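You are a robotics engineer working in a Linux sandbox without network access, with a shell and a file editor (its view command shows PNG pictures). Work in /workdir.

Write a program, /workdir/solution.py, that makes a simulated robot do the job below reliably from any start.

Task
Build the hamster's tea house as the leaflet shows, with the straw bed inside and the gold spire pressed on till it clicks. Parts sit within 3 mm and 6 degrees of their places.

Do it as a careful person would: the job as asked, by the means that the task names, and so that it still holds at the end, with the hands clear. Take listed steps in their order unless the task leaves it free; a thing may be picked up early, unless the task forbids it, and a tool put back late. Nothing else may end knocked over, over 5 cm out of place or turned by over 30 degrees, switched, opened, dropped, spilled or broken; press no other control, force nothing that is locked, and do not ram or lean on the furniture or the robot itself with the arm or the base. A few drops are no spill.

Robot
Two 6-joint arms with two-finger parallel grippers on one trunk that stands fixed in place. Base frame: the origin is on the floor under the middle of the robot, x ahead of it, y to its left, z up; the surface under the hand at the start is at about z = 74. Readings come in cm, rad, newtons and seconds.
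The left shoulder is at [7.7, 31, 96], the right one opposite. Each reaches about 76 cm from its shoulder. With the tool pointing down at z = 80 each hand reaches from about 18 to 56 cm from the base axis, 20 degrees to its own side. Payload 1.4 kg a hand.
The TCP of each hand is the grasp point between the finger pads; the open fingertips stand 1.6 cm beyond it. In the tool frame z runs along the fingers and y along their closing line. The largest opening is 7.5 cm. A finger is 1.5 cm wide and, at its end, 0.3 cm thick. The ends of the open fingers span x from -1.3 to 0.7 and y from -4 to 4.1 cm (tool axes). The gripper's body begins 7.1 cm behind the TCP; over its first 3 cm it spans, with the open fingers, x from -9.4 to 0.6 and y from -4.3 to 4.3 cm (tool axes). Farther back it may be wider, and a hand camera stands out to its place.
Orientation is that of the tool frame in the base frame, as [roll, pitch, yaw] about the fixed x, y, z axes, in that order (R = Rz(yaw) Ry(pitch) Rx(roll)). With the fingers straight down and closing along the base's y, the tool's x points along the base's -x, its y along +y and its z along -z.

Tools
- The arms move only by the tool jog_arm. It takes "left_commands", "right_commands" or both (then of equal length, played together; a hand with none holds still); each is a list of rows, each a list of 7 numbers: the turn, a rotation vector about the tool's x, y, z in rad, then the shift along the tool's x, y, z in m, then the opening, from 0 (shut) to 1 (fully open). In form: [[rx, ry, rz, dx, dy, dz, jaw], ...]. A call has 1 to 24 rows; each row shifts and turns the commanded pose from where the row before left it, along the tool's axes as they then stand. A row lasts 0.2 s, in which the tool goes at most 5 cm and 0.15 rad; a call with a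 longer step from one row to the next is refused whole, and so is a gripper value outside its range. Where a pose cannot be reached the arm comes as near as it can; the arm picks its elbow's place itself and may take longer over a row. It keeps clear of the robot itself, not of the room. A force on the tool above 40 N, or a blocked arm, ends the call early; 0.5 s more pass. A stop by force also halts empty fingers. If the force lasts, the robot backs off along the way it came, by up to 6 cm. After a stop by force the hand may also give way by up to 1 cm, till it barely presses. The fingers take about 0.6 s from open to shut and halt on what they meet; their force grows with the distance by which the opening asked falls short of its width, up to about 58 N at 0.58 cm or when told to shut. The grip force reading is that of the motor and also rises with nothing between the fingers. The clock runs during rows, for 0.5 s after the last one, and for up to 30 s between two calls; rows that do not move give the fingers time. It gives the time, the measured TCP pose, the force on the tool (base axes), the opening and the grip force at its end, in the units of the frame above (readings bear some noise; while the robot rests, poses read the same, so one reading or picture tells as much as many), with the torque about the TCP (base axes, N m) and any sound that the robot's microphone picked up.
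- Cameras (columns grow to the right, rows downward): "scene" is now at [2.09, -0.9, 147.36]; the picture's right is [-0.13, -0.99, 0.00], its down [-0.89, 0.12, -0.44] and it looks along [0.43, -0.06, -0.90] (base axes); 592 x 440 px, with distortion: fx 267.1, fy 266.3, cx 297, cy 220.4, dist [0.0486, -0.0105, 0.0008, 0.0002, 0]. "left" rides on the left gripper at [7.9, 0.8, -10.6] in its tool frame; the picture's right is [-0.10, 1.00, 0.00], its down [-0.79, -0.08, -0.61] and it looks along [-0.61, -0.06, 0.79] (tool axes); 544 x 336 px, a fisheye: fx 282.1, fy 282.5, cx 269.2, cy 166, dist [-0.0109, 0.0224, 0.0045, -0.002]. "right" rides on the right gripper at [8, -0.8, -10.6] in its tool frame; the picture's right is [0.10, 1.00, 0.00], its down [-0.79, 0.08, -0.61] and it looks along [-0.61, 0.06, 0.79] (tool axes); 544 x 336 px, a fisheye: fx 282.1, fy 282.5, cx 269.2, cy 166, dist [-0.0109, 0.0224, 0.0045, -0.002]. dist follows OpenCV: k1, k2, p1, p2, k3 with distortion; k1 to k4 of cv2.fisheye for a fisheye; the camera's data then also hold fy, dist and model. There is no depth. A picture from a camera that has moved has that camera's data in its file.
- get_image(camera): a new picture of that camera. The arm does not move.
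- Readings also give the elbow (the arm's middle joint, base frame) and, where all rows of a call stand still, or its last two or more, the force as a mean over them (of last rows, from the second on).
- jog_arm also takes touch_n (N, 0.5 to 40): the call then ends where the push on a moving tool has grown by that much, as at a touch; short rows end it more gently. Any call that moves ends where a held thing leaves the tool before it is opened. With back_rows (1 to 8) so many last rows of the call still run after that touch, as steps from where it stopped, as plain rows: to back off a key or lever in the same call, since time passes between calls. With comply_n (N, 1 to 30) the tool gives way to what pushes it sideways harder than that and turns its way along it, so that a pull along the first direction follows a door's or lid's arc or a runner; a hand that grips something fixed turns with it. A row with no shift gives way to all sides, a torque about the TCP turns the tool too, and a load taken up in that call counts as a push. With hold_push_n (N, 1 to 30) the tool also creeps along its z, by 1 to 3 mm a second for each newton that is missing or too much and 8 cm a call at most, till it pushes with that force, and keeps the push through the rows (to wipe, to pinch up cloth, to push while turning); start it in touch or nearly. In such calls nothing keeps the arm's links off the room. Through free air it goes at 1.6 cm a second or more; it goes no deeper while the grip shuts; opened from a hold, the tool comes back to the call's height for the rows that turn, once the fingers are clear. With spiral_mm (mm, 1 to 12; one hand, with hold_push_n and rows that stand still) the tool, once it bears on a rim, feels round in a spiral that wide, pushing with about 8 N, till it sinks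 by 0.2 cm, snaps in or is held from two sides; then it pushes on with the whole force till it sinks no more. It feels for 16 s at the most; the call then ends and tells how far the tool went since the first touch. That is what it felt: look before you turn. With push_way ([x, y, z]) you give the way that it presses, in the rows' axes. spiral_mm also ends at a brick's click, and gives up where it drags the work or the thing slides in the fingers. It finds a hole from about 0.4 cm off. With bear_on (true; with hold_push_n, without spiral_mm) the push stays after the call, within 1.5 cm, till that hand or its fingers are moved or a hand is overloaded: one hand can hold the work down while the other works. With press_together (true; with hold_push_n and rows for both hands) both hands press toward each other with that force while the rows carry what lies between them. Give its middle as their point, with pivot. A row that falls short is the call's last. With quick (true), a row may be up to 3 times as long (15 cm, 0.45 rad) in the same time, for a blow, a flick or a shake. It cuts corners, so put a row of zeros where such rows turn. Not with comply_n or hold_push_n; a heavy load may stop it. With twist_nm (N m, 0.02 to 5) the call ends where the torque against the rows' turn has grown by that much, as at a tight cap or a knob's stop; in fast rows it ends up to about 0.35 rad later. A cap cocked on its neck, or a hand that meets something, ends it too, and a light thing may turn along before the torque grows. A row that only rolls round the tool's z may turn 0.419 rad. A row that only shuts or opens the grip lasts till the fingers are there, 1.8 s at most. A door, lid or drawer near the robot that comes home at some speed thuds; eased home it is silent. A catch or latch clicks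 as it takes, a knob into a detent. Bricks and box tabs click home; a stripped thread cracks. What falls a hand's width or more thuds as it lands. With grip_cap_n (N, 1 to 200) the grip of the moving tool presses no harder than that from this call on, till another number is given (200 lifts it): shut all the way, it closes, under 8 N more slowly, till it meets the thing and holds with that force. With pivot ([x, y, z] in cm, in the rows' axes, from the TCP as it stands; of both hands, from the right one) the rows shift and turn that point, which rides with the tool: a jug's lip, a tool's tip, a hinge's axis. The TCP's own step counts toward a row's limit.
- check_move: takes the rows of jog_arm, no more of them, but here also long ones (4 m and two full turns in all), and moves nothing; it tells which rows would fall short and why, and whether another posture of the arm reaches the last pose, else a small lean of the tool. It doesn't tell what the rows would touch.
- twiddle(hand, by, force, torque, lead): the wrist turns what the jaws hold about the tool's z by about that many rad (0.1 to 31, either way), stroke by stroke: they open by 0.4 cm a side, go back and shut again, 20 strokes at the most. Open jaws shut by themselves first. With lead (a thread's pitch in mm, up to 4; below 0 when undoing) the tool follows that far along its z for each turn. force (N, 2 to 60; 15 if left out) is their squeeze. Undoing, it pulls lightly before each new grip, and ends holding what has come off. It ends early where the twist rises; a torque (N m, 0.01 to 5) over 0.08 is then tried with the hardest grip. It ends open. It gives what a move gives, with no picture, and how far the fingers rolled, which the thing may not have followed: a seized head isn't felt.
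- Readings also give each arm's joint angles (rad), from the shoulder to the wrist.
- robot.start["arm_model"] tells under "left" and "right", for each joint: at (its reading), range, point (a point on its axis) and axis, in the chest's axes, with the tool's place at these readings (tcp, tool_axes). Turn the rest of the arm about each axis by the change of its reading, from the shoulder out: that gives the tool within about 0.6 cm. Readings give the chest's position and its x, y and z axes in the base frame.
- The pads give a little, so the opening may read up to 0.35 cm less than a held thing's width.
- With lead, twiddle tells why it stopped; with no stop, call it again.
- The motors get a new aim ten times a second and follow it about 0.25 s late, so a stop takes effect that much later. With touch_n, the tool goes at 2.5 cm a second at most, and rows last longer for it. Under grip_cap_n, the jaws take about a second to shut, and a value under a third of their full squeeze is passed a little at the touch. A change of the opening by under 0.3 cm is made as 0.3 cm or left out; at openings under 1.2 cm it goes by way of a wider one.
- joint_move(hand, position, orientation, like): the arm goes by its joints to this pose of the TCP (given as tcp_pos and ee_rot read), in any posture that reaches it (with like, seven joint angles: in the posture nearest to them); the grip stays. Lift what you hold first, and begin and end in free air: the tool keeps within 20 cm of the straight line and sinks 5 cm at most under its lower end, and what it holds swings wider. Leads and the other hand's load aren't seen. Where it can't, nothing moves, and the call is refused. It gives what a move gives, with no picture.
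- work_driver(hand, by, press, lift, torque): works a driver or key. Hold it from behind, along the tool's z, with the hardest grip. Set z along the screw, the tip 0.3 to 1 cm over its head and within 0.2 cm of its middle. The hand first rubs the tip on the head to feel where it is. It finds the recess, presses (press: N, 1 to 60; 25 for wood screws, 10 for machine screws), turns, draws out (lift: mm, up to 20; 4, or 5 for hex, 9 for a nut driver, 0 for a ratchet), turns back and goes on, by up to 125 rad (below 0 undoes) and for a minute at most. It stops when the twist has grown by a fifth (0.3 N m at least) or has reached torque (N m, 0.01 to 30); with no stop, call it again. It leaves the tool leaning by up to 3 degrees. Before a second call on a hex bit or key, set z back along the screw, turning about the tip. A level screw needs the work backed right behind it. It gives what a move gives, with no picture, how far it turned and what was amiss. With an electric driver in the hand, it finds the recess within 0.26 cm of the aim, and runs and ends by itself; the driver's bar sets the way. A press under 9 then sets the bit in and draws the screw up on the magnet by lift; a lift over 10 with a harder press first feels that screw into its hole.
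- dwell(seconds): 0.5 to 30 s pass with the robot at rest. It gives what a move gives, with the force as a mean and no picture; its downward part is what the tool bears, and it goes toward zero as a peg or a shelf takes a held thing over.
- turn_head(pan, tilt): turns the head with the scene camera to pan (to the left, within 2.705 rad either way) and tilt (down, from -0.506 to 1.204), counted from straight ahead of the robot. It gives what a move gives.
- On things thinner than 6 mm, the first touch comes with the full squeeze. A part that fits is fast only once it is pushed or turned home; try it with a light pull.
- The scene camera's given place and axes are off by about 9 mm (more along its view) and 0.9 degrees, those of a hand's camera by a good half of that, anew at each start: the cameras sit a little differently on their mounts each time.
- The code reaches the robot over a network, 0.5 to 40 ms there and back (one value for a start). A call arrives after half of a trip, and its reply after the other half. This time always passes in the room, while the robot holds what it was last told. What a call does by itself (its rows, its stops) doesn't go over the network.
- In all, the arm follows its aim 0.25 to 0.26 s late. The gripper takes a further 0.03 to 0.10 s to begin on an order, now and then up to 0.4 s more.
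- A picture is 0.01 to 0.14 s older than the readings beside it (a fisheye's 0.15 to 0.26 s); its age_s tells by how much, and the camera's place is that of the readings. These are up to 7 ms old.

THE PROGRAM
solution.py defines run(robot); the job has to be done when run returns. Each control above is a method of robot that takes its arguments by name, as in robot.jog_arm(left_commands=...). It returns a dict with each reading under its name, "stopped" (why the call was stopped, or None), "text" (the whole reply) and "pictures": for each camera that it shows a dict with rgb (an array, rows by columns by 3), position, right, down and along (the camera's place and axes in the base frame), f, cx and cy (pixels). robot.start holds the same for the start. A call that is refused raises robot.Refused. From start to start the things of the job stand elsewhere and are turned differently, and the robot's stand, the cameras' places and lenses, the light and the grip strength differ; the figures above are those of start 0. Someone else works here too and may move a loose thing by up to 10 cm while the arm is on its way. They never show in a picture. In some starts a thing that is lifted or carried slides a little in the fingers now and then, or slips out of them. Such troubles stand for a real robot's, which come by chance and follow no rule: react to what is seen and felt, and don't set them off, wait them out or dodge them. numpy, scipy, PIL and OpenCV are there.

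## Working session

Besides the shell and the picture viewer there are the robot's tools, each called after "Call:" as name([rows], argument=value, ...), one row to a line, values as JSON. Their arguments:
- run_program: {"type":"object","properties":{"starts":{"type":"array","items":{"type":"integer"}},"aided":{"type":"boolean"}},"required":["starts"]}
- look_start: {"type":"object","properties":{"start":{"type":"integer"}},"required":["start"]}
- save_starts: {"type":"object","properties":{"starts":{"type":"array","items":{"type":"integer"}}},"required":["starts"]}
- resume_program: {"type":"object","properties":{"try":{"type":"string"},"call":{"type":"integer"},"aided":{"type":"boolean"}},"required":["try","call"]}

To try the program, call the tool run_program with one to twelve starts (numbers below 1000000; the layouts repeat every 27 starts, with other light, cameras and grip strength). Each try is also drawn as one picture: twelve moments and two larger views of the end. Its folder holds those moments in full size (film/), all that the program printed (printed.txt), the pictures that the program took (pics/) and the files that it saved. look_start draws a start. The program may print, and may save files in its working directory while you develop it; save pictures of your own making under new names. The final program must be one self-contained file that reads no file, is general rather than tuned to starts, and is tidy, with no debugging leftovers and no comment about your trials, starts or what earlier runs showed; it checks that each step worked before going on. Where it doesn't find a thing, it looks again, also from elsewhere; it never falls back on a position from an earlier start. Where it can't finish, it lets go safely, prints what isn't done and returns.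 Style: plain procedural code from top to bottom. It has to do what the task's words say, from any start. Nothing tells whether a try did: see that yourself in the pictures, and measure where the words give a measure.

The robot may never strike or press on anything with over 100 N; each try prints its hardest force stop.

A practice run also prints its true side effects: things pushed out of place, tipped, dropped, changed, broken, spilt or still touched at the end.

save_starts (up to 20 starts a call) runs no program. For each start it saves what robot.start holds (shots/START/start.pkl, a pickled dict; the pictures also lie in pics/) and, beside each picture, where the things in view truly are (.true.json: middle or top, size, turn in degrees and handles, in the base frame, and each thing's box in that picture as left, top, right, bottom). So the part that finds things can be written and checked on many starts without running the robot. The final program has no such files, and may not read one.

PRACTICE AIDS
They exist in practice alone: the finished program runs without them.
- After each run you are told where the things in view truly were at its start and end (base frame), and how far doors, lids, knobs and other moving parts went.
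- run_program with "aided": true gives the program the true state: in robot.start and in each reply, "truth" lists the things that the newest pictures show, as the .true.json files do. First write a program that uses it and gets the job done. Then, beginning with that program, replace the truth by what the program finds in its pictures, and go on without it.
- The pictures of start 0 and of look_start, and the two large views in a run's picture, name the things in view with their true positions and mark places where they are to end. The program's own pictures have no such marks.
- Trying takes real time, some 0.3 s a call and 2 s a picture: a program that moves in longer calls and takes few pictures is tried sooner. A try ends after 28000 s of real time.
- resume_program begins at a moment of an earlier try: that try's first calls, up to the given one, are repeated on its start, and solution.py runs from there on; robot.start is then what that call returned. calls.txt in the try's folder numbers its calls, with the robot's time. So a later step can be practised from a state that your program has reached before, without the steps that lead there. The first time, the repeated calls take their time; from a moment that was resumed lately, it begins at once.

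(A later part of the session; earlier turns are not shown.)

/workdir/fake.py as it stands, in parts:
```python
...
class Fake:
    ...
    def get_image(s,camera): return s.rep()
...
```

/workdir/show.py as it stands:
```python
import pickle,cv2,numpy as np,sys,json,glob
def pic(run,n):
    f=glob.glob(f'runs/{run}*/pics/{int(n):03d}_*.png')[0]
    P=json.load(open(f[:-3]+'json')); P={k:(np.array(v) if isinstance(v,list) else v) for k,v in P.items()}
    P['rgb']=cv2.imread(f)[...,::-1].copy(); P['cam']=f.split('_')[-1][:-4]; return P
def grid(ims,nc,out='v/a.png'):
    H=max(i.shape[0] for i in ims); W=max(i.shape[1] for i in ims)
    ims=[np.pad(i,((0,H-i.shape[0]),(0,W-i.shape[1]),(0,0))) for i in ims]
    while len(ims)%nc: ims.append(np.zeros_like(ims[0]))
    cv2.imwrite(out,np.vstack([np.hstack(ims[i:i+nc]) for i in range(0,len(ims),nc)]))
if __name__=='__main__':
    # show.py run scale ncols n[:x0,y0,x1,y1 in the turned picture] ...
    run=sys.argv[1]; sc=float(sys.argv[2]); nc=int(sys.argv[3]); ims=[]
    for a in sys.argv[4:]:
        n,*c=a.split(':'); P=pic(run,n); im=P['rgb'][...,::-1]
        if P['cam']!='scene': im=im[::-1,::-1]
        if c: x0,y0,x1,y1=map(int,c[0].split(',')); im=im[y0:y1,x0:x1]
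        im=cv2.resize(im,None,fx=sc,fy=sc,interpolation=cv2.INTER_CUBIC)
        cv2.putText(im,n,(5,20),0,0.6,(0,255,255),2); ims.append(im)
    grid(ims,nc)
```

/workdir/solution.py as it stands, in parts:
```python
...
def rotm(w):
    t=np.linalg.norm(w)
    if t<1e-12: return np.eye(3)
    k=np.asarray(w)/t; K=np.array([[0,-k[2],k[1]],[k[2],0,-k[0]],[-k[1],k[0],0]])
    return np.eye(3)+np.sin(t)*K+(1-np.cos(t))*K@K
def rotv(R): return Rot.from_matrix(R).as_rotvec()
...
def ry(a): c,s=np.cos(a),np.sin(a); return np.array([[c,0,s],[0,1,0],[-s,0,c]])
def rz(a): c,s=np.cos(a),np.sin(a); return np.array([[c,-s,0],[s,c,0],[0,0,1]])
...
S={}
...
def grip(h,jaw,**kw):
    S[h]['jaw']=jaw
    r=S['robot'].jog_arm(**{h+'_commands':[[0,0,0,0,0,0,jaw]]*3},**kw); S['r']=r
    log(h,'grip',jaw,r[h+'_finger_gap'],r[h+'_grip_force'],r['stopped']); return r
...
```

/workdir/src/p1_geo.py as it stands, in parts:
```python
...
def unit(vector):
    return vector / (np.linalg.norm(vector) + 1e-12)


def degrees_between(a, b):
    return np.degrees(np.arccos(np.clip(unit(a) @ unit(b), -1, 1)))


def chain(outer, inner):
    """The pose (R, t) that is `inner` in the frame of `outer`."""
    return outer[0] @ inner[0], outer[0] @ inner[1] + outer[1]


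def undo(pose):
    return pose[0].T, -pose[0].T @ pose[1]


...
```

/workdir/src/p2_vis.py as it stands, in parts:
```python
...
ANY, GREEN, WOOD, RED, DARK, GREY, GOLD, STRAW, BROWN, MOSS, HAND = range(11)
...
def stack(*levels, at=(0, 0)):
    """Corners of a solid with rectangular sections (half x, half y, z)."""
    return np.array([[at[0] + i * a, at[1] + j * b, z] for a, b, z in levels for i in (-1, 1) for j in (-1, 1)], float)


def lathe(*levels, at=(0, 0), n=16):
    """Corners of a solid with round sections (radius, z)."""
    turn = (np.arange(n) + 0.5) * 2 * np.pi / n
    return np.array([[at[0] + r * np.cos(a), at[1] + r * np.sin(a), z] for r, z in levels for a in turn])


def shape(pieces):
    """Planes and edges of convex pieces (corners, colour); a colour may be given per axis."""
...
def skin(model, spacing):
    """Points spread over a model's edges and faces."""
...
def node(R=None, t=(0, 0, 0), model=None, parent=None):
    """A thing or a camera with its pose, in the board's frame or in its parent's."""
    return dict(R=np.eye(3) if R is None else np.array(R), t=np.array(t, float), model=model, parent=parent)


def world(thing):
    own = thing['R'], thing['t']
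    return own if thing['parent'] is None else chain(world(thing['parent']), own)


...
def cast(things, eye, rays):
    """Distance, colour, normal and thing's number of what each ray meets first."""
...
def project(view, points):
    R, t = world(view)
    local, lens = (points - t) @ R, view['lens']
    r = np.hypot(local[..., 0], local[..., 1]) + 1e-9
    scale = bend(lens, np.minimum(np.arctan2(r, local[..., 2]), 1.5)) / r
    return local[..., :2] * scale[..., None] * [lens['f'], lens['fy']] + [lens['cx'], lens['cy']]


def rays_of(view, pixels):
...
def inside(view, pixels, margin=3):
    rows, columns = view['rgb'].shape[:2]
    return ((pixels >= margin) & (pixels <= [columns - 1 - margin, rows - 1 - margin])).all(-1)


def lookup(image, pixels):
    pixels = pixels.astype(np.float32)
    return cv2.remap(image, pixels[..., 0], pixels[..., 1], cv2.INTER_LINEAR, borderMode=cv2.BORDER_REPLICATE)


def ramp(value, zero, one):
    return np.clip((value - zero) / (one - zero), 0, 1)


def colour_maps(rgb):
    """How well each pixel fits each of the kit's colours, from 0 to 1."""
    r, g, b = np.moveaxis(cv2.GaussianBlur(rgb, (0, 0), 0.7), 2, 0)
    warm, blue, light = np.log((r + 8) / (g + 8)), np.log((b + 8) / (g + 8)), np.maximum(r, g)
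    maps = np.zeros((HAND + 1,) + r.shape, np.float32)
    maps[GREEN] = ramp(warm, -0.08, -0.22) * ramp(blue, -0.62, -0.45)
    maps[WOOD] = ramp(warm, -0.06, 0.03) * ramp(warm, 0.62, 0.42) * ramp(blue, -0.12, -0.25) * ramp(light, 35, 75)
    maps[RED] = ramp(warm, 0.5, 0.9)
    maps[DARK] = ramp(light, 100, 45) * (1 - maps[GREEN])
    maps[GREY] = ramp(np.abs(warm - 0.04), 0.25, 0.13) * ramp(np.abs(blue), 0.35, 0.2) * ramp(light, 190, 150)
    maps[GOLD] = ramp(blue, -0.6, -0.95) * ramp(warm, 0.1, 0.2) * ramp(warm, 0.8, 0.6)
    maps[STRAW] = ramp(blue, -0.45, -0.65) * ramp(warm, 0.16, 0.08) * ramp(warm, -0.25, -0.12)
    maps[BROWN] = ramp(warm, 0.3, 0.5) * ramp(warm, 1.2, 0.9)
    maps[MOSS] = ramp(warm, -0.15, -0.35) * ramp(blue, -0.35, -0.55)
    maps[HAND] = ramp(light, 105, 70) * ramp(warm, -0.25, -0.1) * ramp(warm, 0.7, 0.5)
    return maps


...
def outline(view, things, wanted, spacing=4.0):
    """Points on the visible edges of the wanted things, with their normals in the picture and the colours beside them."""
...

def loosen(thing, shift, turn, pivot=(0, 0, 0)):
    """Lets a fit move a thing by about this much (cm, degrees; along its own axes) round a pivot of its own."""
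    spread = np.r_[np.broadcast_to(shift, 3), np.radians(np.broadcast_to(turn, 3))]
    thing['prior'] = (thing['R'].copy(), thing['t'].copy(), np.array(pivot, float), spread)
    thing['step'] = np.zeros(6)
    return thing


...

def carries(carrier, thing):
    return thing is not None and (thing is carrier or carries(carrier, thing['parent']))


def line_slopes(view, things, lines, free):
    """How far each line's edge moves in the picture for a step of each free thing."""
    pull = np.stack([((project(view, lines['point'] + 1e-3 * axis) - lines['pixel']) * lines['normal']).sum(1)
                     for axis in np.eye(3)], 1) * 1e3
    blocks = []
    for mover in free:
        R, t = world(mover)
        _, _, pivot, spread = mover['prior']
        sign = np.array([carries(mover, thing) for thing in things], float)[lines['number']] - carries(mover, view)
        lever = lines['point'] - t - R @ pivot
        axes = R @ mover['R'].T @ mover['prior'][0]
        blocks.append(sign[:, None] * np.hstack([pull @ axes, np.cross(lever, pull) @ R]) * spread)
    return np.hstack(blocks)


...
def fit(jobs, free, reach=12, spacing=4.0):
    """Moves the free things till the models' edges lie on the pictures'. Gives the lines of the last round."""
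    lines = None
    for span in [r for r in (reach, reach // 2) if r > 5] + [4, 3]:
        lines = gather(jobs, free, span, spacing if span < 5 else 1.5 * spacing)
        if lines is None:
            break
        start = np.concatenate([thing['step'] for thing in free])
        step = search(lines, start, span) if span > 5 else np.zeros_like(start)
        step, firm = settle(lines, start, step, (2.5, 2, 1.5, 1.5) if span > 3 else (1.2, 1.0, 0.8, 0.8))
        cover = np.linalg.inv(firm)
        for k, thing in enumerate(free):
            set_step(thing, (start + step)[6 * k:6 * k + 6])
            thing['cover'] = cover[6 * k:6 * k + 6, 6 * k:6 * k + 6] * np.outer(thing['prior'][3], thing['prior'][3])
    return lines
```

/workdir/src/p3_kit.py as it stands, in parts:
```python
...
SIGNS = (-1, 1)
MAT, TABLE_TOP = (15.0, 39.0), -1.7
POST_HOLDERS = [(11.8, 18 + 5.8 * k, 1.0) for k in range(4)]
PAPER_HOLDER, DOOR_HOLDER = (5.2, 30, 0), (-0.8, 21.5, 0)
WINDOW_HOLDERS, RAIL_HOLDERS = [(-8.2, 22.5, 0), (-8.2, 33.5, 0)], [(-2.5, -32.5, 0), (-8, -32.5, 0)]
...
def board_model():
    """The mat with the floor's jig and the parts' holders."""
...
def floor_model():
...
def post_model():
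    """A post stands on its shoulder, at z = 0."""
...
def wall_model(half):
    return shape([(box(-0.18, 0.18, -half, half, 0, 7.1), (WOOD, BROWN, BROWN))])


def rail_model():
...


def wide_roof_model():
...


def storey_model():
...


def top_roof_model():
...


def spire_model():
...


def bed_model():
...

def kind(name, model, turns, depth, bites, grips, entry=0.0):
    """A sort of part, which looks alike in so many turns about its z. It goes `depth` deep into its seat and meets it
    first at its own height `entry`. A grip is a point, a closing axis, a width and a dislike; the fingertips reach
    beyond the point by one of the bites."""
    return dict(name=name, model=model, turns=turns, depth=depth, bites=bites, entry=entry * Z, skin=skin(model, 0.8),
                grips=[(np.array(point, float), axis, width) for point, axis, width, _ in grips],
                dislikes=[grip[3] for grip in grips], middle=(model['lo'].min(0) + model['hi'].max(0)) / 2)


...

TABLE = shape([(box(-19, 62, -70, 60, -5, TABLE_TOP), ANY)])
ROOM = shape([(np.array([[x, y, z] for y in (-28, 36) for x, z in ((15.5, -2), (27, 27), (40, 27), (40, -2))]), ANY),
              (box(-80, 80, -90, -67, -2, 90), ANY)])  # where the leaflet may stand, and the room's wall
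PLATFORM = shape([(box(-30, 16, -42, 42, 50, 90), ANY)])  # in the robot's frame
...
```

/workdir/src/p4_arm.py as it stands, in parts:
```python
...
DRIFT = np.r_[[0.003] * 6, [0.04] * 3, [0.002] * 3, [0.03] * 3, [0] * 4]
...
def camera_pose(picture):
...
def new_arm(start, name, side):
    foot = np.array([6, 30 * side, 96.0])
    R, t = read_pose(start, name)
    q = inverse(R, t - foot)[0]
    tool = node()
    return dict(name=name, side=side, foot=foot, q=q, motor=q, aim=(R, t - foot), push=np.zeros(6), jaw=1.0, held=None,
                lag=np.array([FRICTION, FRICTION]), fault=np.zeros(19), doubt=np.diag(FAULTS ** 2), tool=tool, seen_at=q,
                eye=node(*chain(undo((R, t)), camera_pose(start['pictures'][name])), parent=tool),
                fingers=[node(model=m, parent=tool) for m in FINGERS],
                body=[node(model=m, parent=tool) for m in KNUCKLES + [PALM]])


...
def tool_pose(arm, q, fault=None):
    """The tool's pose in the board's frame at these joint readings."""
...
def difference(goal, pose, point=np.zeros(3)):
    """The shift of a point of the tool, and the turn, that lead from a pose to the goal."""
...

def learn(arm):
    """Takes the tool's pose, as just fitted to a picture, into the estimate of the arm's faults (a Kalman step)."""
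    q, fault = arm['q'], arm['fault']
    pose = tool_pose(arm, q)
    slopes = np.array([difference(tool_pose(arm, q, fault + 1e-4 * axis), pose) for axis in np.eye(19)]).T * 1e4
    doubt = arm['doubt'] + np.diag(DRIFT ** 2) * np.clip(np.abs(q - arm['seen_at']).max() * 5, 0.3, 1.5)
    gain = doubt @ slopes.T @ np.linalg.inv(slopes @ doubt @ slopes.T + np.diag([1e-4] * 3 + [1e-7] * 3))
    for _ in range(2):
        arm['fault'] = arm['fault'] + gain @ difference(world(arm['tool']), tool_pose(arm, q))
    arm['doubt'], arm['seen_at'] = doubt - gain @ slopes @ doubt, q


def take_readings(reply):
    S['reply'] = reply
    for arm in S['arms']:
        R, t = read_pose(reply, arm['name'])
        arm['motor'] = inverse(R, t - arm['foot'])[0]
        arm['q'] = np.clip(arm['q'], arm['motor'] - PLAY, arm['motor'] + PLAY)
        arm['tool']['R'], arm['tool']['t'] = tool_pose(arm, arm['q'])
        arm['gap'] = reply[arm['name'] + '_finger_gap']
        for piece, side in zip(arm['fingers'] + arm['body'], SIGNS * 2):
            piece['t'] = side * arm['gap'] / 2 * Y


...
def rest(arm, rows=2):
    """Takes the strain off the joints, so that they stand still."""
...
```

View /workdir/v/a.png

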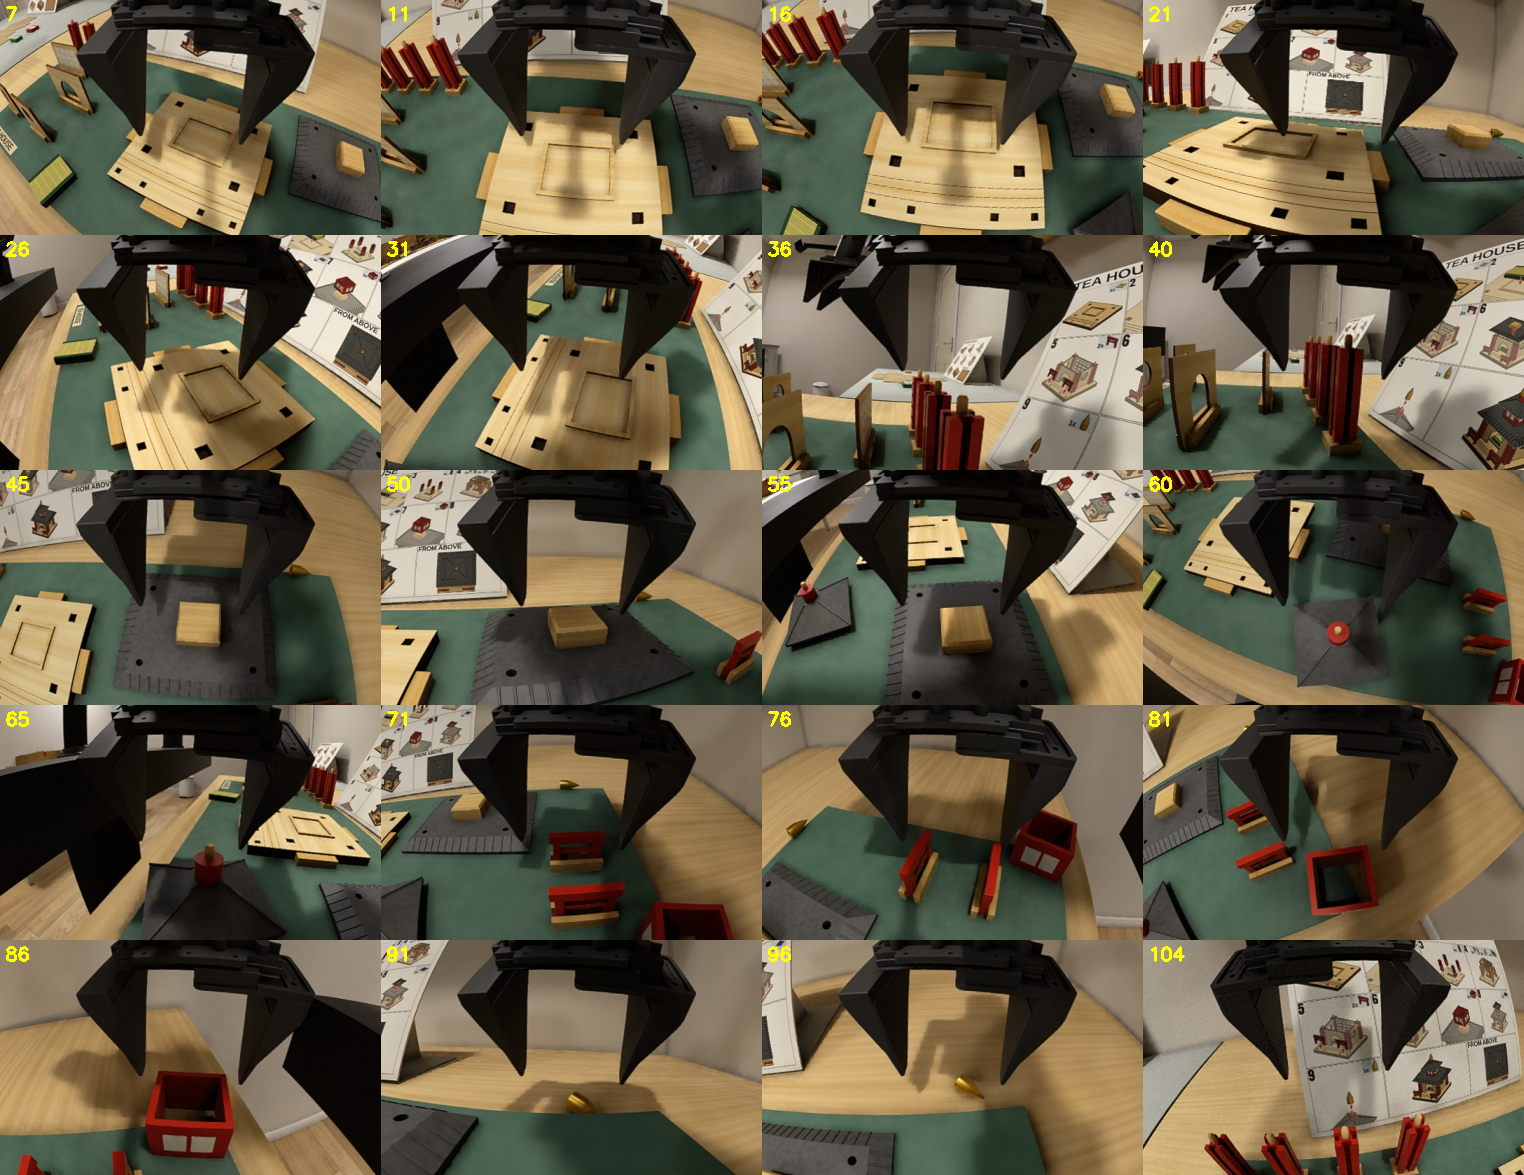

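```bash
cd /workdir && df -h . | tail -1 && python3 - <<'E'
import re
p='src/p2_vis.py'; s=open(p).read()
a=s.index("def loosen("); b=s.index("def carries(")
s=s[:a]+'''def leeway(shift, turn):
    """The spread of a pose that may be off by so many cm and degrees along each axis."""
    return np.diag(np.r_[np.broadcast_to(shift, 3), np.radians(np.broadcast_to(turn, 3))])


def loosen(thing, spread, pivot):
    """Lets a fit move a thing within a spread round a pivot, both given in its parent's frame."""
    thing['prior'], thing['step'] = (thing['R'], thing['t'], np.array(pivot, float), spread), np.zeros(6)
    thing['cover'] = spread @ spread.T
    return thing


def set_step(thing, step):
    R, t, pivot, spread = thing['prior']
    move = spread @ step
    turn = rotm(move[3:])
    thing['step'], thing['R'], thing['t'] = step, turn @ R, pivot + turn @ (t - pivot) + move[:3]


'''+s[b:]
s=s.replace('''        R, t = world(mover)
        _, _, pivot, spread = mover['prior']
''','''        R, t = world(mover['parent'] or node())
        _, _, pivot, spread = mover['prior']
''').replace('''        lever = lines['point'] - t - R @ pivot
        axes = R @ mover['R'].T @ mover['prior'][0]
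        blocks.append(sign[:, None] * np.hstack([pull @ axes, np.cross(lever, pull) @ R]) * spread)
''','''        lever = lines['point'] - t - R @ (pivot + spread[:3] @ mover['step'])
        blocks.append(sign[:, None] * np.hstack([pull @ R, np.cross(lever, pull) @ R]) @ spread)
''').replace("thing['cover'] = cover[6 * k:6 * k + 6, 6 * k:6 * k + 6] * np.outer(thing['prior'][3], thing['prior'][3])",
"thing['cover'] = thing['prior'][3] @ cover[6 * k:6 * k + 6, 6 * k:6 * k + 6] @ thing['prior'][3].T")
s=s.replace("ramp(warm, -0.08, -0.22) * ramp(blue, -0.62, -0.45)","ramp(warm, -0.07, -0.18) * ramp(blue, -0.62, -0.45)")
open(p,'w').write(s)
p='src/p4_arm.py'; s=open(p).read()
a=s.index("def learn("); b=s.index("def take_readings(")
s=s[:a]+'''def uncertainty(arm):
    """How the tool's pose depends on the faults, the faults' covariance after the last moves, and the pose's."""
    q, fault = arm['q'], arm['fault']
    pose = tool_pose(arm, q)
    slopes = np.array([difference(tool_pose(arm, q, fault + 1e-4 * axis), pose) for axis in np.eye(19)]).T * 1e4
    doubt = arm['doubt'] + np.diag(DRIFT ** 2) * np.clip(np.abs(q - arm['seen_at']).max() * 5, 0.3, 1.5)
    return slopes, doubt, slopes @ doubt @ slopes.T


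def learn(arm):
    """Takes the tool's pose, as just fitted to a picture, into the estimate of the arm's faults (a Kalman step)."""
    slopes, doubt, expected = uncertainty(arm)
    gain = doubt @ slopes.T @ np.linalg.inv(expected)
    for _ in range(3):
        arm['fault'] = arm['fault'] + gain @ difference(world(arm['tool']), tool_pose(arm, arm['q']))
    arm['doubt'] = doubt - gain @ slopes @ doubt + gain @ arm['tool']['cover'] @ gain.T
    arm['seen_at'] = arm['q']


'''+s[b:]
s=s.replace("jaw=1.0, held=None,","jaw=1.0, held=None,\n                anchored=False,")
open(p,'w').write(s)
E
cat > src/dev.py <<'E'
# ---- development aids (never in the final file)
import time, pickle, io, base64, os, traceback
np.set_printoptions(precision=2, suppress=True, linewidth=200)
DEV = dict(n=0, rec=[], t=0, t0=time.time(), cpu0=time.process_time(), out=None, snaps=True, dir='.')
def log(*a):
    if DEV['out'] is None: DEV['out'] = open(os.path.join(DEV['dir'], 'log.txt'), 'w')
    DEV['out'].write('[%d] ' % DEV['n'] + ' '.join('%.2f' % x if isinstance(x, (float, np.floating)) else str(x) for x in a) + '\n'); DEV['out'].flush()
def _names():
    out = {}
    for k, v in globals().items():
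        if k.isupper() and k not in ('S', 'DEV'):
            if isinstance(v, dict):
                out[k] = v
                if 'model' in v: out[k + '.model'] = v['model']
            elif isinstance(v, list) and v and isinstance(v[0], dict):
                for i, w in enumerate(v): out['%s.%d' % (k, i)] = w
    return out
def dumps(x):
    ids = {id(v): k for k, v in _names().items()}
    class P(pickle.Pickler):
        def persistent_id(s, o): return ids.get(id(o))
    b = io.BytesIO(); P(b).dump(x); return b.getvalue()
def loads(b):
    names = _names()
    class U(pickle.Unpickler):
        def persistent_load(s, k): return names[k]
    return U(io.BytesIO(b)).load()
def slim(r):
    r = {k: v for k, v in r.items() if k not in ('arm_model',)}
    r['pictures'] = {c: {k: v for k, v in p.items() if k != 'rgb'} for c, p in (r.get('pictures') or {}).items()}
    return r
def checkpoint(label):
    log('=====', label, 'robot t', DEV['t'], 'real', time.time() - DEV['t0'], 'cpu', time.process_time() - DEV['cpu0'])
    if DEV['snaps']:
        st = {k: v for k, v in S.items() if k not in ('robot', 'views')}; st['reply'] = slim(st['reply'])
        open(os.path.join(DEV['dir'], 'ck_%04d.pkl' % DEV['n']), 'wb').write(dumps(st))
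        flush()
def flush():
    if DEV['rec']: pickle.dump(DEV['rec'], open(os.path.join(DEV['dir'], 'rec.pkl'), 'wb'))
class Recorder:
    def __init__(s, robot):
        s.r = robot; s.start = robot.start; s.Refused = robot.Refused
        DEV['rec'].append((DEV['n'], 'start', {}, slim(robot.start)))
    def __getattr__(s, name):
        def call(**k):
            DEV['n'] += 1
            try: r = getattr(s.r, name)(**k)
            except s.Refused as e:
                DEV['rec'].append((DEV['n'], name, k, str(e))); log('REFUSED', name, e); raise
            DEV['rec'].append((DEV['n'], name, k, slim(r))); DEV['t'] = r.get('t', DEV['t'])
            if r.get('truth'): DEV['truth'] = r['truth']
            return r
        return call
def overlay(view, lines, job=0, sc=2):
    im = cv2.resize(np.clip(view['rgb'], 0, 255).astype('u1')[..., ::-1], None, fx=sc, fy=sc, interpolation=cv2.INTER_CUBIC)
    if lines is not None:
        for i in np.flatnonzero(lines['job'] == job) if 'job' in lines else range(len(lines['pixel'])):
            p = (lines['pixel'][i] + .5) * sc - .5
            c = (255, 255, 0) if 'met' not in lines else (0, 255, 0) if lines['met'][i] else (255, 0, 255) if lines['clear'][i] else (255, 100, 0)
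            cv2.circle(im, (int(round(p[0] * 16)), int(round(p[1] * 16))), 14, c, -1, cv2.LINE_AA, 4)
    return im[::-1, ::-1].copy() if view['lens']['model'] == 'fisheye' else im
def snap(views, lines, label=''):
    if DEV['snaps']:
        for j, v in enumerate(views):
            cv2.imwrite(os.path.join(DEV['dir'], 'o_%04d_%s%d.jpg' % (DEV['n'], label, j)), overlay(v, lines, j), [1, 80])
def show(pose):
    return 't %s r %s' % (pose[1].round(2), np.degrees(rotv(pose[0])).round(1))
E
cat > build.py <<'E'
"""build.py [final] | [resume RUN CALL] [extra files]: makes solution.py from src/"""
import glob,sys,re,base64
def source(final=False,extra=()):
    out=[]
    for f in sorted(glob.glob('/workdir/src/p*.py')):
        s=open(f).read()
        if final: s=''.join(l for l in s.splitlines(True) if not l.rstrip().endswith('#D'))
        out.append(s.rstrip('\n')+'\n\n\n')
        if not final and 'p1_' in f: out.append(open('/workdir/src/dev.py').read()+'\n\n')
    for f in extra: out.append(open(f).read()+'\n\n')
    return ''.join(out).rstrip('\n')+'\n'
if __name__=='__main__':
    a=sys.argv[1:]
    if a[:1]==['final']: s=source(True)
    elif a[:1]==['resume']:
        ck=glob.glob('runs/%s*/ck_%04d.pkl'%(a[1],int(a[2])))[0]
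        s=source(False,a[3:])+"\nDEV['resume'] = %r; DEV['n'] = %d\n"%(base64.b64encode(open(ck,'rb').read()),int(a[2]))
    else: s=source(False,a)
    open('solution.py','w').write(s); compile(s,'solution.py','exec'); print(len(s.splitlines()),'lines')
E
cat > src/p6_see.py <<'E'
# ---------------------------------------------------------------- looking

MAT_COLOUR = np.array([82, 105, 85.0])


def make_view(picture, camera, parent):
    """A picture on a camera's node, scaled so that the lit mat has its usual colour."""
    rgb = picture['rgb'].astype(np.float32)
    soft = cv2.GaussianBlur(rgb, (0, 0), 1.5)[::2, ::2].reshape(-1, 3)
    warm, blue = np.log((soft[:, [0, 2]] + 8) / (soft[:, [1]] + 8)).T
    mat = soft[(warm < -0.1) & (np.abs(blue + 0.2) < 0.25) & (soft[:, 1] > 28)]
    if len(mat) > 600:
        S['gain'][camera] = MAT_COLOUR / np.median(mat[mat[:, 1] >= np.median(mat[:, 1])], axis=0)
    rgb *= S['gain'].get(camera, 1)
    lens = {key: picture.get(key) for key in ('f', 'fy', 'cx', 'cy', 'dist', 'model')}
    return dict(node(parent=parent), lens=lens, rgb=rgb, maps=colour_maps(rgb))


def take_view(camera, parent):
    return make_view(S['robot'].get_image(camera=camera)['pictures'][camera], camera, parent)


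def sights():
    """All that can be seen or can hide something."""
    return S['things'] + S['room'][:1] + [piece for arm in S['arms'] for piece in arm['fingers'] + arm['body']]


def landmarks():
    return [thing for thing in S['things'] if thing['fixed']]


def share_met(lines, things, wanted):
    """The share of these things' outlines that lay on edges of the pictures."""
    if lines is None:
        return 0.0
    numbers = [k for k, thing in enumerate(things) if any(thing is w for w in wanted)]
    mine = np.isin(lines['number'], numbers) & lines['clear']
    return lines['met'][mine].sum() / (mine.sum() + 3)


def calibrate(arm, views):
    """Finds how the camera sits on its hand, from the fingers' outlines."""
    pieces = arm['fingers'] + arm['body']
    loosen(arm['eye'], leeway(0.45, 0.6), arm['eye']['t'])
    lines = fit([(view, pieces, arm['fingers']) for view in views], [arm['eye']], 24)
    log('mount', arm['name'], share_met(lines, pieces, pieces), arm['eye']['prior'][3] @ arm['eye']['step'])  #D
    snap(views, lines, 'mount')  #D


def place_camera(mover, view, spread, pivot, reach):
    """Moves a camera's carrier till the landmarks fit its picture, searching wider as long as they fit poorly."""
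    things, start, best = sights(), (mover['R'], mover['t']), (-1, None)
    for wider in (1, 1.6, 2.5, 4):
        mover['R'], mover['t'] = start
        lines = fit([(view, things, landmarks())], [loosen(mover, wider * spread, pivot)], min(int(wider * reach), 70), 5.0)
        share = share_met(lines, things, things)
        log('    camera', wider, reach, share, 0 if lines is None else lines['clear'].sum(), mover['step'])  #D
        if share > best[0] + 0.05:
            best = share, dict(mover)
        if share > 0.6:
            break
    mover.update(best[1])
    return best[0]


def find_board(picture):
    """The board's pose in the robot's frame, from a picture of the scene camera, whose node is put in place too."""
    camera = S['scene']
    camera['R'], camera['t'] = read = camera_pose(picture)
    view = make_view(picture, 'scene', camera)
    flat = np.stack(np.meshgrid(np.arange(0, 100, 0.5), np.arange(-90, 90, 0.5), [MAT_HEIGHT]), -1)[:, :, 0]
    most = 0
    for yaw in np.radians(np.arange(-20, 21, 2)):
        pixels = project(view, flat @ rz(yaw).T)
        green = lookup(view['maps'][GREEN], pixels) * inside(view, pixels)
        green = cv2.GaussianBlur(cv2.blur(green, (int(4 * MAT[0]), int(4 * MAT[1]))), (0, 0), 2)
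        if green.max() > most:
            most, board = green.max(), (rz(yaw), rz(yaw) @ flat.reshape(-1, 3)[green.argmax()])
    if most < 0.2:
        return None
    camera['R'], camera['t'] = chain(undo(board), read)
    share = place_camera(camera, view, leeway(1.2, 1.2), np.zeros(3), 8)
    log('board', most, share, show(board))  #D
    R, t = chain(read, undo(world(camera)))
    sight = t - read[1]
    return (rz(rotv(R)[2]), t + sight * (MAT_HEIGHT - t[2]) / sight[2]) if share > 0.35 else None


def scene_view():
    view = take_view('scene', S['scene'])
    fit([(view, sights(), landmarks())], [loosen(S['scene'], leeway(0.1, 0.1), np.zeros(3))], 4)
    return view


def hand_view(arm):
    """A picture from a hand at rest, with the hand fitted to the landmarks."""
    view = take_view(arm['name'], arm['eye'])
    spread = np.linalg.cholesky(uncertainty(arm)[2])
    blur = view['lens']['f'] * (np.linalg.norm(spread[:3]) / 25 + np.linalg.norm(spread[3:]))
    view['share'] = place_camera(arm['tool'], view, spread, arm['tool']['t'], int(np.clip(1.5 * blur, 8, 50)))
    return view


def look(arms, part=None, spread=None, pivot=None, reach=12):
    """Finds where these hands truly are, and fits a part within its spread. Gives the views and how well the part fits."""
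    rest(arms[0], 3)
    views, things, share = [hand_view(arm) for arm in arms], sights(), 0.0
    free, wanted = [arm['tool'] for arm in arms], [mark for mark in landmarks() if mark is not part]
    if part is not None:
        fit([(view, things, [part]) for view in views], [loosen(part, spread, pivot)], reach, 3.0)
        free, wanted = free + [part], wanted + [part]
    lines = fit([(view, things, wanted) for view in views], free, 4, 3.5)
    snap(views, lines)  #D
    if part is not None:
        share = share_met(lines, things, [part])
    log('look', [(a['name'], round(v['share'], 2), difference(world(a['tool']), tool_pose(a, a['q'])) * [1, 1, 1, 57, 57, 57]) for a, v in zip(arms, views)])  #D
    if part is not None: log('  part', part['kind']['name'], share, spread @ part['step'] * [1, 1, 1, 57, 57, 57], show(world(part)))  #D
    for arm, view in zip(arms, views):
        if view['share'] > 0.3:
            learn(arm)
    return views, share


# ---------------------------------------------------------------- finding loose parts

def middle_of(part):
    R, t = world(part)
    return t + R @ part['kind']['middle']


def ground(centre, radius, things):
    """A function that gives the height of the surface under points near the centre."""
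    steps = np.arange(-radius, radius + 0.2, 0.2)
    eye = np.r_[centre[:2], 600]
    rays = np.stack(np.meshgrid(steps, steps, [-600], indexing='ij'), -1).reshape(-1, 3)
    rays /= np.linalg.norm(rays, axis=1)[:, None]
    heights = np.maximum(600 + cast(things, eye, rays)[0] * rays[:, 2], TABLE_TOP).reshape(len(steps), -1)
    return lambda points: heights[tuple(np.clip(np.round((points[:, :2] - centre[:2] + radius) / 0.2), 0, len(steps) - 1).astype(int).T)]


def stray_colour(view, sort, things):
    """A map of the pixels in the part's own colour that no known thing accounts for."""
    own = view['maps'][sort['colour']]
    pixels = np.stack(np.meshgrid(np.arange(0, own.shape[1], 2), np.arange(0, own.shape[0], 2)), -1)
    colour = cast(things, world(view)[1], rays_of(view, pixels.reshape(-1, 2)))[1].reshape(pixels.shape[:2])
    known = cv2.dilate(np.isin(colour, (sort['colour'], HAND)).astype(np.uint8), np.ones((3, 3), np.uint8))
    return own * (1 - cv2.resize(known, own.shape[::-1], interpolation=cv2.INTER_NEAREST))


def likely_places(view, sort, stray, count):
    """Places on the table where the stray colour gathers in a patch of the part's size."""
    flat = np.stack(np.meshgrid(np.arange(-21, 24, 0.25), np.arange(-56, 52, 0.25), [0.5 * sort['middle'][2]]), -1)[:, :, 0]
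    pixels = project(view, flat)
    plan = lookup(stray, pixels) * inside(view, pixels, 0)
    size = sort['radius'] / 0.25
    patch = cv2.GaussianBlur(plan, (0, 0), 0.4 * size) - 0.7 * cv2.GaussianBlur(plan, (0, 0), size)
    places = []
    while len(places) < count and patch.max() > 0.04:
        places.append(flat.reshape(-1, 3)[patch.argmax()])
        patch[np.linalg.norm(flat - places[-1], axis=2) < 1.2 * sort['radius']] = 0
    return places


def patch_of(view, sort, stray, place, things):
    """A grid of pixels round a place, with their rays, their colours and how far known things let them see."""
    eye = world(view)[1]
    half = 1.5 * sort['radius'] * view['lens']['f'] / np.linalg.norm(place - eye)
    pixels = project(view, place) + np.stack(np.meshgrid(*[np.linspace(-half, half, 30)] * 2), -1)
    rays, seen = rays_of(view, pixels.reshape(-1, 2)), inside(view, pixels, 0).ravel()
    return dict(eye=eye, rays=rays[seen], far=cast(things, eye, rays[seen])[0], stray=lookup(stray, pixels).ravel()[seen],
                maps=np.array([lookup(one, pixels).ravel()[seen] for one in view['maps']]))


def overlap(patch, part):
    """How well the part's colours cover those of a patch (0 to 1), and the shift that would centre them."""
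    far, colour, _, _ = cast([part], patch['eye'], patch['rays'])
    shown = far < patch['far'] + 0.3
    tinted = np.flatnonzero(shown & (colour != ANY))
    own = shown & (colour == part['kind']['colour'])
    if not own.any() or patch['stray'].sum() < 1:
        return 0.0, np.zeros(3)
    rays = np.array([patch['stray'] @ patch['rays'], patch['rays'][own].sum(0)])
    ends = rays * (middle_of(part) - patch['eye'])[2] / rays[:, 2:]
    return patch['maps'][colour[tinted], tinted].sum() / (len(tinted) + patch['stray'][~own].sum()), ends[0] - ends[1]


def lay(part, R, middle, under):
    """Lays a part, turned so, on the surface under its middle."""
    t = middle - R @ part['kind']['middle']
    points = part['kind']['skin'] @ R.T + t
    part['R'], part['t'] = R, t + (under(points) - points[:, 2]).max() * Z


def resting_spread(part, things, shift, turn):
    """A part on level ground can only slide and swivel; over a step it may lean too."""
    R, t = world(part)
    points = part['kind']['skin'] @ R.T + t
    level = np.ptp(ground(middle_of(part), part['kind']['radius'] + 1, things)(points)) < 0.2
    return leeway((shift, shift, 0.03 if level else 0.3), (0.4, 0.4, turn) if level else (7, 7, turn))


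def guesses(patch, part, place, things):
    """Ways for the part to rest near a place, the best match first."""
    sort, found = part['kind'], []
    under = ground(place, 2 * sort['radius'] + 1, things)
    ring = lathe((0.9 * sort['radius'], 0))
    uphill = under(place + ring) @ ring
    leans = (0, 0.2, 0.4, 0.6) if np.linalg.norm(uphill) > 0.5 * sort['radius'] else (0,)
    for face, turns in sort['rests']:
        for yaw in np.arange(0, 2 * np.pi / turns - 0.01, np.pi / 12):
            for lean in leans:
                R, middle = rotm(np.cross(unit(uphill), Z) * lean) @ rz(yaw) @ face, place
                for _ in range(2):
                    lay(part, R, middle, under)
                    match, shift = overlap(patch, part)
                    middle = middle + shift * min(1, 0.5 * sort['radius'] / (np.linalg.norm(shift) + 1e-6))
                found.append((match, part['R'], part['t']))
    return sorted(found, key=lambda guess: -guess[0])


def find_in(view, part):
    """Looks for a part all over a picture and leaves it at the best match. Tells how good that is (0 to 1)."""
    sort, things = part['kind'], [thing for thing in sights() if thing is not part]
    solid = [thing for thing in S['things'] if thing is not part and thing['parent'] is None]
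    stray, best = stray_colour(view, sort, things), (0.0, part['R'], part['t'])
    for place in likely_places(view, sort, stray, 3):
        patch = patch_of(view, sort, stray, place, things)
        for first, part['R'], part['t'] in guesses(patch, part, place, solid)[:4]:
            if first > 0.2 and first > 0.6 * best[0]:
                loosen(part, resting_spread(part, solid, 0.5, 8), middle_of(part))
                lines = fit([(view, things + [part], [part])], [part], 8, 2.5)
                merit = (overlap(patch, part)[0] + share_met(lines, things + [part], [part])) / 2
                log('    guess', sort['name'], place, first, merit, show(world(part)))  #D
                if merit > best[0]:
                    best = merit, part['R'], part['t']
    merit, part['R'], part['t'] = best
    log('find', sort['name'], merit, show(world(part)))  #D
    return merit
E
python3 - <<'E'
p='/workdir/src/p3_kit.py'; s=open(p).read()
a=s.index("def kind("); b=s.index("TABLE = shape")
s=s[:a]+'''def kind(name, model, colour, turns, depth, bites, grips, rests, entry=0.0):
    """A sort of part, which looks alike in so many turns about its z. It goes `depth` deep into its seat and meets it
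    first at its own height `entry`. A grip is a point, a closing axis, a width and a dislike; the fingertips reach
    beyond the point by one of the bites. A rest is a way to lie on the table, with its number of like turns."""
    lo, hi = model['lo'].min(0), model['hi'].max(0)
    return dict(name=name, model=model, colour=colour, turns=turns, depth=depth, bites=bites, rests=rests, entry=entry * Z,
                grips=[(np.array(point, float), axis, width) for point, axis, width, _ in grips],
                dislikes=[grip[3] for grip in grips], skin=skin(model, 0.8), middle=(lo + hi) / 2,
                radius=np.linalg.norm(hi - lo) / 2)


UPRIGHT, LYING = np.eye(3), ry(np.pi / 2)
BED = kind('bed', bed_model(), STRAW, 2, 0.3, (0.45, 0.3, 0.15),
           [((x, y, 1.0), axis, width, abs(x + y) / 2) for x, y, axis, width in
            [(0, y, X, 4.4) for y in (0, -1.2, 1.2)] + [(x, 0, Y, 5.6) for x in (0, -1, 1)]], [(UPRIGHT, 2)])
POST = kind('post', post_model(), RED, 4, 1.0, (1.5, 0.6), [((0, 0, 5.4), axis, 1.8, 0) for axis in (X, Y)], [(LYING, 1)], -1.0)
LONG_WALL = kind('wall', wall_model(4.85), WOOD, 2, 7.2, (1.2,),
                 [((0, y, 6.2), X, 0.36, abs(y) / 5) for y in (0, -1.5, 1.5)], [(LYING, 1)])
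SHORT_WALL = kind('wall', wall_model(3.65), WOOD, 2, 7.2, (1.2,),
                  [((0, y, 6.2), X, 0.36, abs(y) / 5) for y in (0, -1, 1)], [(LYING, 1)])
RAIL = kind('railing', rail_model(), RED, 2, 1.0, (1.0, 0.6), [((0, 0, 3.2), X, 0.6, 0), ((0, 0, 3.2), Y, 4.6, 2)], [(LYING, 1)])
WIDE_ROOF = kind('wide roof', wide_roof_model(), GREY, 2, 1.0, (0.7, 0.5, 0.3),
                 [((0, 0, 2.3), axis, 4.0, 0) for axis in (X, Y)], [(UPRIGHT, 2)])
STOREY = kind('storey', storey_model(), RED, 4, 1.7, (1.2, 0.6), [((0, 0, 2.2), axis, 5.0, 0) for axis in (X, Y)],
              [(UPRIGHT, 4), (LYING, 2)])
TOP_ROOF = kind('pointed roof', top_roof_model(), GREY, 4, 0.8, (0.6, 0.45, 0.3),
                [((0, 0, 3.7), rz(k * np.pi / 8)[0], 1.8, 0) for k in range(8)], [(UPRIGHT, 4)])
SPIRE = kind('spire', spire_model(), GOLD, 24, 0.9, (0.45, 0.3), [((0, 0, 1.0), Y, 1.5, 0)],
             [(UPRIGHT, 24), (LYING, 1), (ry(1.88), 1)])

'''+s[b:]
s=s.replace("MAT, TABLE_TOP = (15.0, 39.0), -1.7","MAT, TABLE_TOP, MAT_HEIGHT = (15.0, 39.0), -1.7, 75.7")
open(p,'w').write(s)
E
cat > src/p7_job.py <<'E'
# ---------------------------------------------------------------- the job

def new_part(sort, at=None):
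    """A part in its holder, or one that has yet to be found."""
    part = dict(node(t=(0, 0, -50) if at is None else at, model=sort['model']), kind=sort, fixed=at is not None)
    S['things'].append(part)
    return part


def set_board(board):
    """Takes the board's pose in the robot's frame into each arm's faults."""
    R, t = undo(board)
    for arm in S['arms']:
        arm['fault'][0], arm['fault'][6:9] = rotv(R)[2], R @ arm['foot'] + t - arm['foot']
    S['room'] = [node(model=TABLE), node(model=ROOM), node(R, t, PLATFORM)]
    take_readings(S['reply'])


def set_up(robot):
    S.update(robot=robot, reply=robot.start, heard='', gain={}, scene=node(),
             arms=[new_arm(robot.start, 'left', 1), new_arm(robot.start, 'right', -1)],
             things=[dict(node(model=model), fixed=True) for model in (board_model(), floor_model())])
    S['parts'] = dict(
        bed=[new_part(BED)], posts=[new_part(POST, at) for at in POST_HOLDERS],
        paper=[new_part(LONG_WALL, PAPER_HOLDER)], doorway=[new_part(LONG_WALL, DOOR_HOLDER)],
        windows=[new_part(SHORT_WALL, at) for at in WINDOW_HOLDERS], railings=[new_part(RAIL, at) for at in RAIL_HOLDERS],
        wide_roof=[new_part(WIDE_ROOF)], storey=[new_part(STOREY)], top_roof=[new_part(TOP_ROOF)], spire=[new_part(SPIRE)])
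    set_board((np.eye(3), np.array([45, 0, MAT_HEIGHT])))
E
cat > off.py <<'E'
import sys,pickle,glob,json,time
import build
exec(compile(build.source(),'sol','exec'))
from show import grid
cv2.setNumThreads(1)
DEV['dir']='/workdir/v'; DEV['snaps']=False
class Start:
    class Refused(Exception): pass
    def __init__(s,n): s.start=pickle.load(open(f'shots/{n}/start.pkl','rb'))
from tl import things as truth_things
def floor_of(s):
    T=truth_things(s)
    for t in T:
        if 'floor' in t['name']: return t['centre'][:2]
    for t in T:
        if 'doorway' in t['name']: return [round(t['centre'][0]+.8,1),round(t['centre'][1]-21.5,1)]
    for t in T:
        if 'paper' in t['name']: return [round(t['centre'][0]-5.2,1),round(t['centre'][1]-30,1)]
    p=[t['centre'] for t in T if 'railing' in t['name']]
    return [round(max(c[0] for c in p)+2.5,1),round(p[0][1]+32.5,1)]
NAMES=dict(bed='straw',wide_roof='wide',storey='storey',top_roof='pointed',spire='spire')
def true_of(s,key):
    F=np.r_[floor_of(s),75.7]
    for t in truth_things(s):
        if NAMES[key] in t['name']: return np.array(t['centre'])-F,t['yaw'],t['tilt']
E
cat > t3.py <<'E'
from off import *
for s in map(int,sys.argv[1:]):
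    r=Start(s); set_up(r); t0=time.time()
    b=find_board(r.start['pictures']['scene'])
    if b is None: print(s,'no board'); continue
    set_board(b); out='%2d board err %s yaw %.1f %.1fs'%(s,b[1][:2]-floor_of(s),np.degrees(rotv(b[0])[2]),time.time()-t0)
    v=make_view(r.start['pictures']['scene'],'scene',S['scene'])
    for k in('wide_roof','top_roof','storey','bed','spire'):
        p=S['parts'][k][0]; t0=time.time(); m=find_in(v,p); T=true_of(s,k)
        e=np.linalg.norm((middle_of(p)-T[0])[:2]) if T else -1
        out+=' | %s %.2f e%.1f t%d/%s %.0fs'%(k[:4],m,e,degrees_between(p['R'][:,2],Z),T and T[2],time.time()-t0)
    print(out,flush=True)
    cv2.imwrite(f'v/s{s}.png',overlay(v,outline(v,sights(),S['things'],3)))
E
python3 t3.py 0 1 2 3 4 5; head -40 v/log.txt
```

```text
/dev/vda        252G  1.6G   80G   2% /
 0 board err [ 0.59 -0.12] yaw -0.4 0.3s | wide 0.40 e59.9 t22/0 2s | top_ 0.25 e14.1 t0/0 1s | stor 0.80 e0.1 t0/0 1s | bed 0.75 e0.3 t23/0 0s | spir 0.00 e36.4 t0/90 1s
 1 board err [-0.45 -0.69] yaw 0.5 0.4s | wide 0.74 e0.9 t0/0 1s | top_ 0.85 e0.1 t0/0 1s | stor 0.84 e0.1 t26/25 1s | bed 0.72 e0.5 t22/0 1s | spir 0.46 e0.3 t107/90 0s
 2 board err [ 1.61 -0.46] yaw -0.3 0.4s | wide 0.64 e15.7 t22/0 2s | top_ 0.30 e24.1 t1/0 1s | stor 0.83 e0.0 t23/23 1s | bed 0.74 e0.1 t22/34 1s | spir 0.10 e0.2 t0/90 1s
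 3 board err [0.17 2.43] yaw -0.1 0.4s | wide 0.36 e12.5 t20/0 2s | top_ 0.36 e25.2 t1/0 1s | stor 0.59 e1.3 t8/37 1s | bed 0.77 e0.1 t21/24 0s | spir 0.00 e32.6 t0/90 0s
 4 board err [2.76 0.07] yaw -0.1 0.4s | wide 0.26 e24.4 t0/0 1s | top_ 0.87 e0.0 t3/0 1s | stor 0.80 e0.0 t0/0 1s | bed 0.80 e0.0 t23/30 0s | spir 0.38 e0.3 t78/108 1s
 5 board err [-0.23  0.57] yaw 0.1 0.3s | wide 0.21 e46.7 t0/0 2s | top_ 0.66 e0.7 t18/0 1s | stor 0.79 e0.1 t6/0 1s | bed 0.68 e0.3 t22/0 0s | spir 0.61 e1.0 t107/90 0s
[0]     camera 1 8 0.76 349 [-0.34  0.14  0.89  0.19  0.38  0.34]
[0] board 0.50 0.76 t [38.  -4.  75.7] r [0. 0. 0.]
[0]     guess wide roof [ -9.   -56.     0.72] 0.36 0.24 t [ -7.38 -60.63  -1.7 ] r [-0.   0.  33.5]
[0]     guess wide roof [ -9.   -56.     0.72] 0.34 0.20 t [ -6.66 -60.02  -1.7 ] r [-0.  -0.  53.9]
[0]     guess wide roof [ -9.   -56.     0.72] 0.34 0.23 t [ -7.43 -60.28  -1.7 ] r [-0.   0.  29.9]
[0]     guess wide roof [ -9.   -56.     0.72] 0.34 0.22 t [ -7.22 -60.32  -1.7 ] r [-0.   0.  27.5]
[0]     guess wide roof [  3.75 -18.     0.72] 0.33 0.26 t [  3.1  -19.29   1.18] r [ 1.8  1.6 35.1]
[0]     guess wide roof [  3.75 -18.     0.72] 0.33 0.28 t [  1.66 -18.08   4.19] r [20.6 -3.1 36.2]
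[0]     guess wide roof [  3.75 -18.     0.72] 0.33 0.28 t [  2.74 -18.82   2.26] r [12.6 -4.9 33.8]
[0]     guess wide roof [  3.75 -18.     0.72] 0.33 0.24 t [  3.17 -18.75   1.12] r [ 3.8 -0.6 56.5]
[0]     guess wide roof [-21.    31.5    0.72] 0.44 0.29 t [-25.27  30.58  -1.7 ] r [ 0. -0.  0.]
[0]     guess wide roof [-21.    31.5    0.72] 0.43 0.32 t [-25.69  30.89  -0.33] r [  0.  -11.5   0. ]
[0]     guess wide roof [-21.    31.5    0.72] 0.43 0.40 t [-25.85  30.3    0.99] r [ -0.  -22.9  -0. ]
[0]     guess wide roof [-21.    31.5    0.72] 0.43 0.32 t [-25.78  30.42   0.04] r [ -3.  -11.1  -0.3]
[0] find wide roof 0.40 t [-25.85  30.3    0.99] r [ -0.  -22.9  -0. ]
[0]     guess pointed roof [ -3.25 -56.     1.27] 0.27 0.13 t [ -2.77 -58.97  -1.7 ] r [-0.   0.  15.2]
[0]     guess pointed roof [ -3.25 -56.     1.27] 0.27 0.13 t [ -2.82 -58.92  -1.7 ] r [ 0.   0.  60.3]
[0]     guess pointed roof [ -3.25 -56.     1.27] 0.27 0.13 t [ -2.76 -59.    -1.7 ] r [ 0.  -0.  74.7]
[0]     guess pointed roof [ -3.25 -56.     1.27] 0.27 0.13 t [ -2.77 -58.94  -1.7 ] r [ 0.  -0.  -0.5]
[0]     guess pointed roof [  2.75 -15.5    1.27] 0.28 0.25 t [  3.35 -18.39  -0.  ] r [ 0.  -0.   7.4]
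[0]     guess pointed roof [  2.75 -15.5    1.27] 0.27 0.19 t [  3.83 -18.37  -0.  ] r [-0.   0.  46.8]
[0]     guess pointed roof [  2.75 -15.5    1.27] 0.27 0.21 t [  3.99 -18.2   -0.  ] r [-0.   0.  63.4]
[0]     guess pointed roof [  2.75 -15.5    1.27] 0.27 0.24 t [  3.5  -18.13  -0.  ] r [-0.   0.  76.5]
[0]     guess pointed roof [-10.5  -52.75   1.27] 0.27 0.15 t [ -9.68 -54.93  -1.7 ] r [ 0.   0.  75.2]
[0]     guess pointed roof [-10.5  -52.75   1.27] 0.27 0.16 t [ -9.89 -54.95  -1.7 ] r [ 0.  -0.  -2.7]
[0]     guess pointed roof [-10.5  -52.75   1.27] 0.27 0.13 t [ -9.6  -54.95  -1.7 ] r [-0.  -0.  59.3]
[0]     guess pointed roof [-10.5  -52.75   1.27] 0.27 0.13 t [ -9.78 -55.02  -1.7 ] r [-0.   0.  15.2]
[0] find pointed roof 0.25 t [  3.35 -18.39  -0.  ] r [ 0.  -0.   7.4]
[0]     guess storey [-11.75 -40.     0.9 ] 0.71 0.79 t [-12.68 -38.08  -0.07] r [-0.4 -0.4 72.7]
[0]     guess storey [-11.75 -40.     0.9 ] 0.62 0.78 t [-12.75 -37.91   0.05] r [ 1.5 -1.2 73. ]
[0]     guess storey [-11.75 -40.     0.9 ] 0.62 0.80 t [-12.7  -38.09  -0.08] r [-0.3 -0.2 72.1]
[0]     guess storey [-11.75 -40.     0.9 ] 0.60 0.80 t [-12.67 -38.08  -0.08] r [ -0.3  -0.8 -16.2]
[0]     guess storey [-14.   -35.75   0.9 ] 0.65 0.77 t [-12.83 -37.73   0.46] r [-0.6 -1.5 73.4]
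[0]     guess storey [-14.   -35.75   0.9 ] 0.62 0.74 t [-12.82 -37.44   1.02] r [-5.1 -6.  74.3]
[0]     guess storey [-14.   -35.75   0.9 ] 0.58 0.78 t [-12.85 -37.72   0.47] r [-0.2 -1.4 72.6]
[0]     guess storey [-14.   -35.75   0.9 ] 0.57 0.60 t [-12.23 -36.78   1.76] r [-10.4 -24.1  75.8]
[0] find storey 0.80 t [-12.67 -38.08  -0.08] r [ -0.3  -0.8 -16.2]
[0]     guess bed [-12.25  14.     0.3 ] 0.64 0.73 t [-12.47  13.91   0.49] r [-7.3 -8.9 76.6]
[0]     guess bed [-12.25  14.     0.3 ] 0.63 0.73 t [-12.49  13.71   0.41] r [-8.3 -9.9 85.4]
[0]     guess bed [-12.25  14.     0.3 ] 0.63 0.71 t [-12.49  13.78   0.02] r [ 0.6 -1.8 87.7]
```

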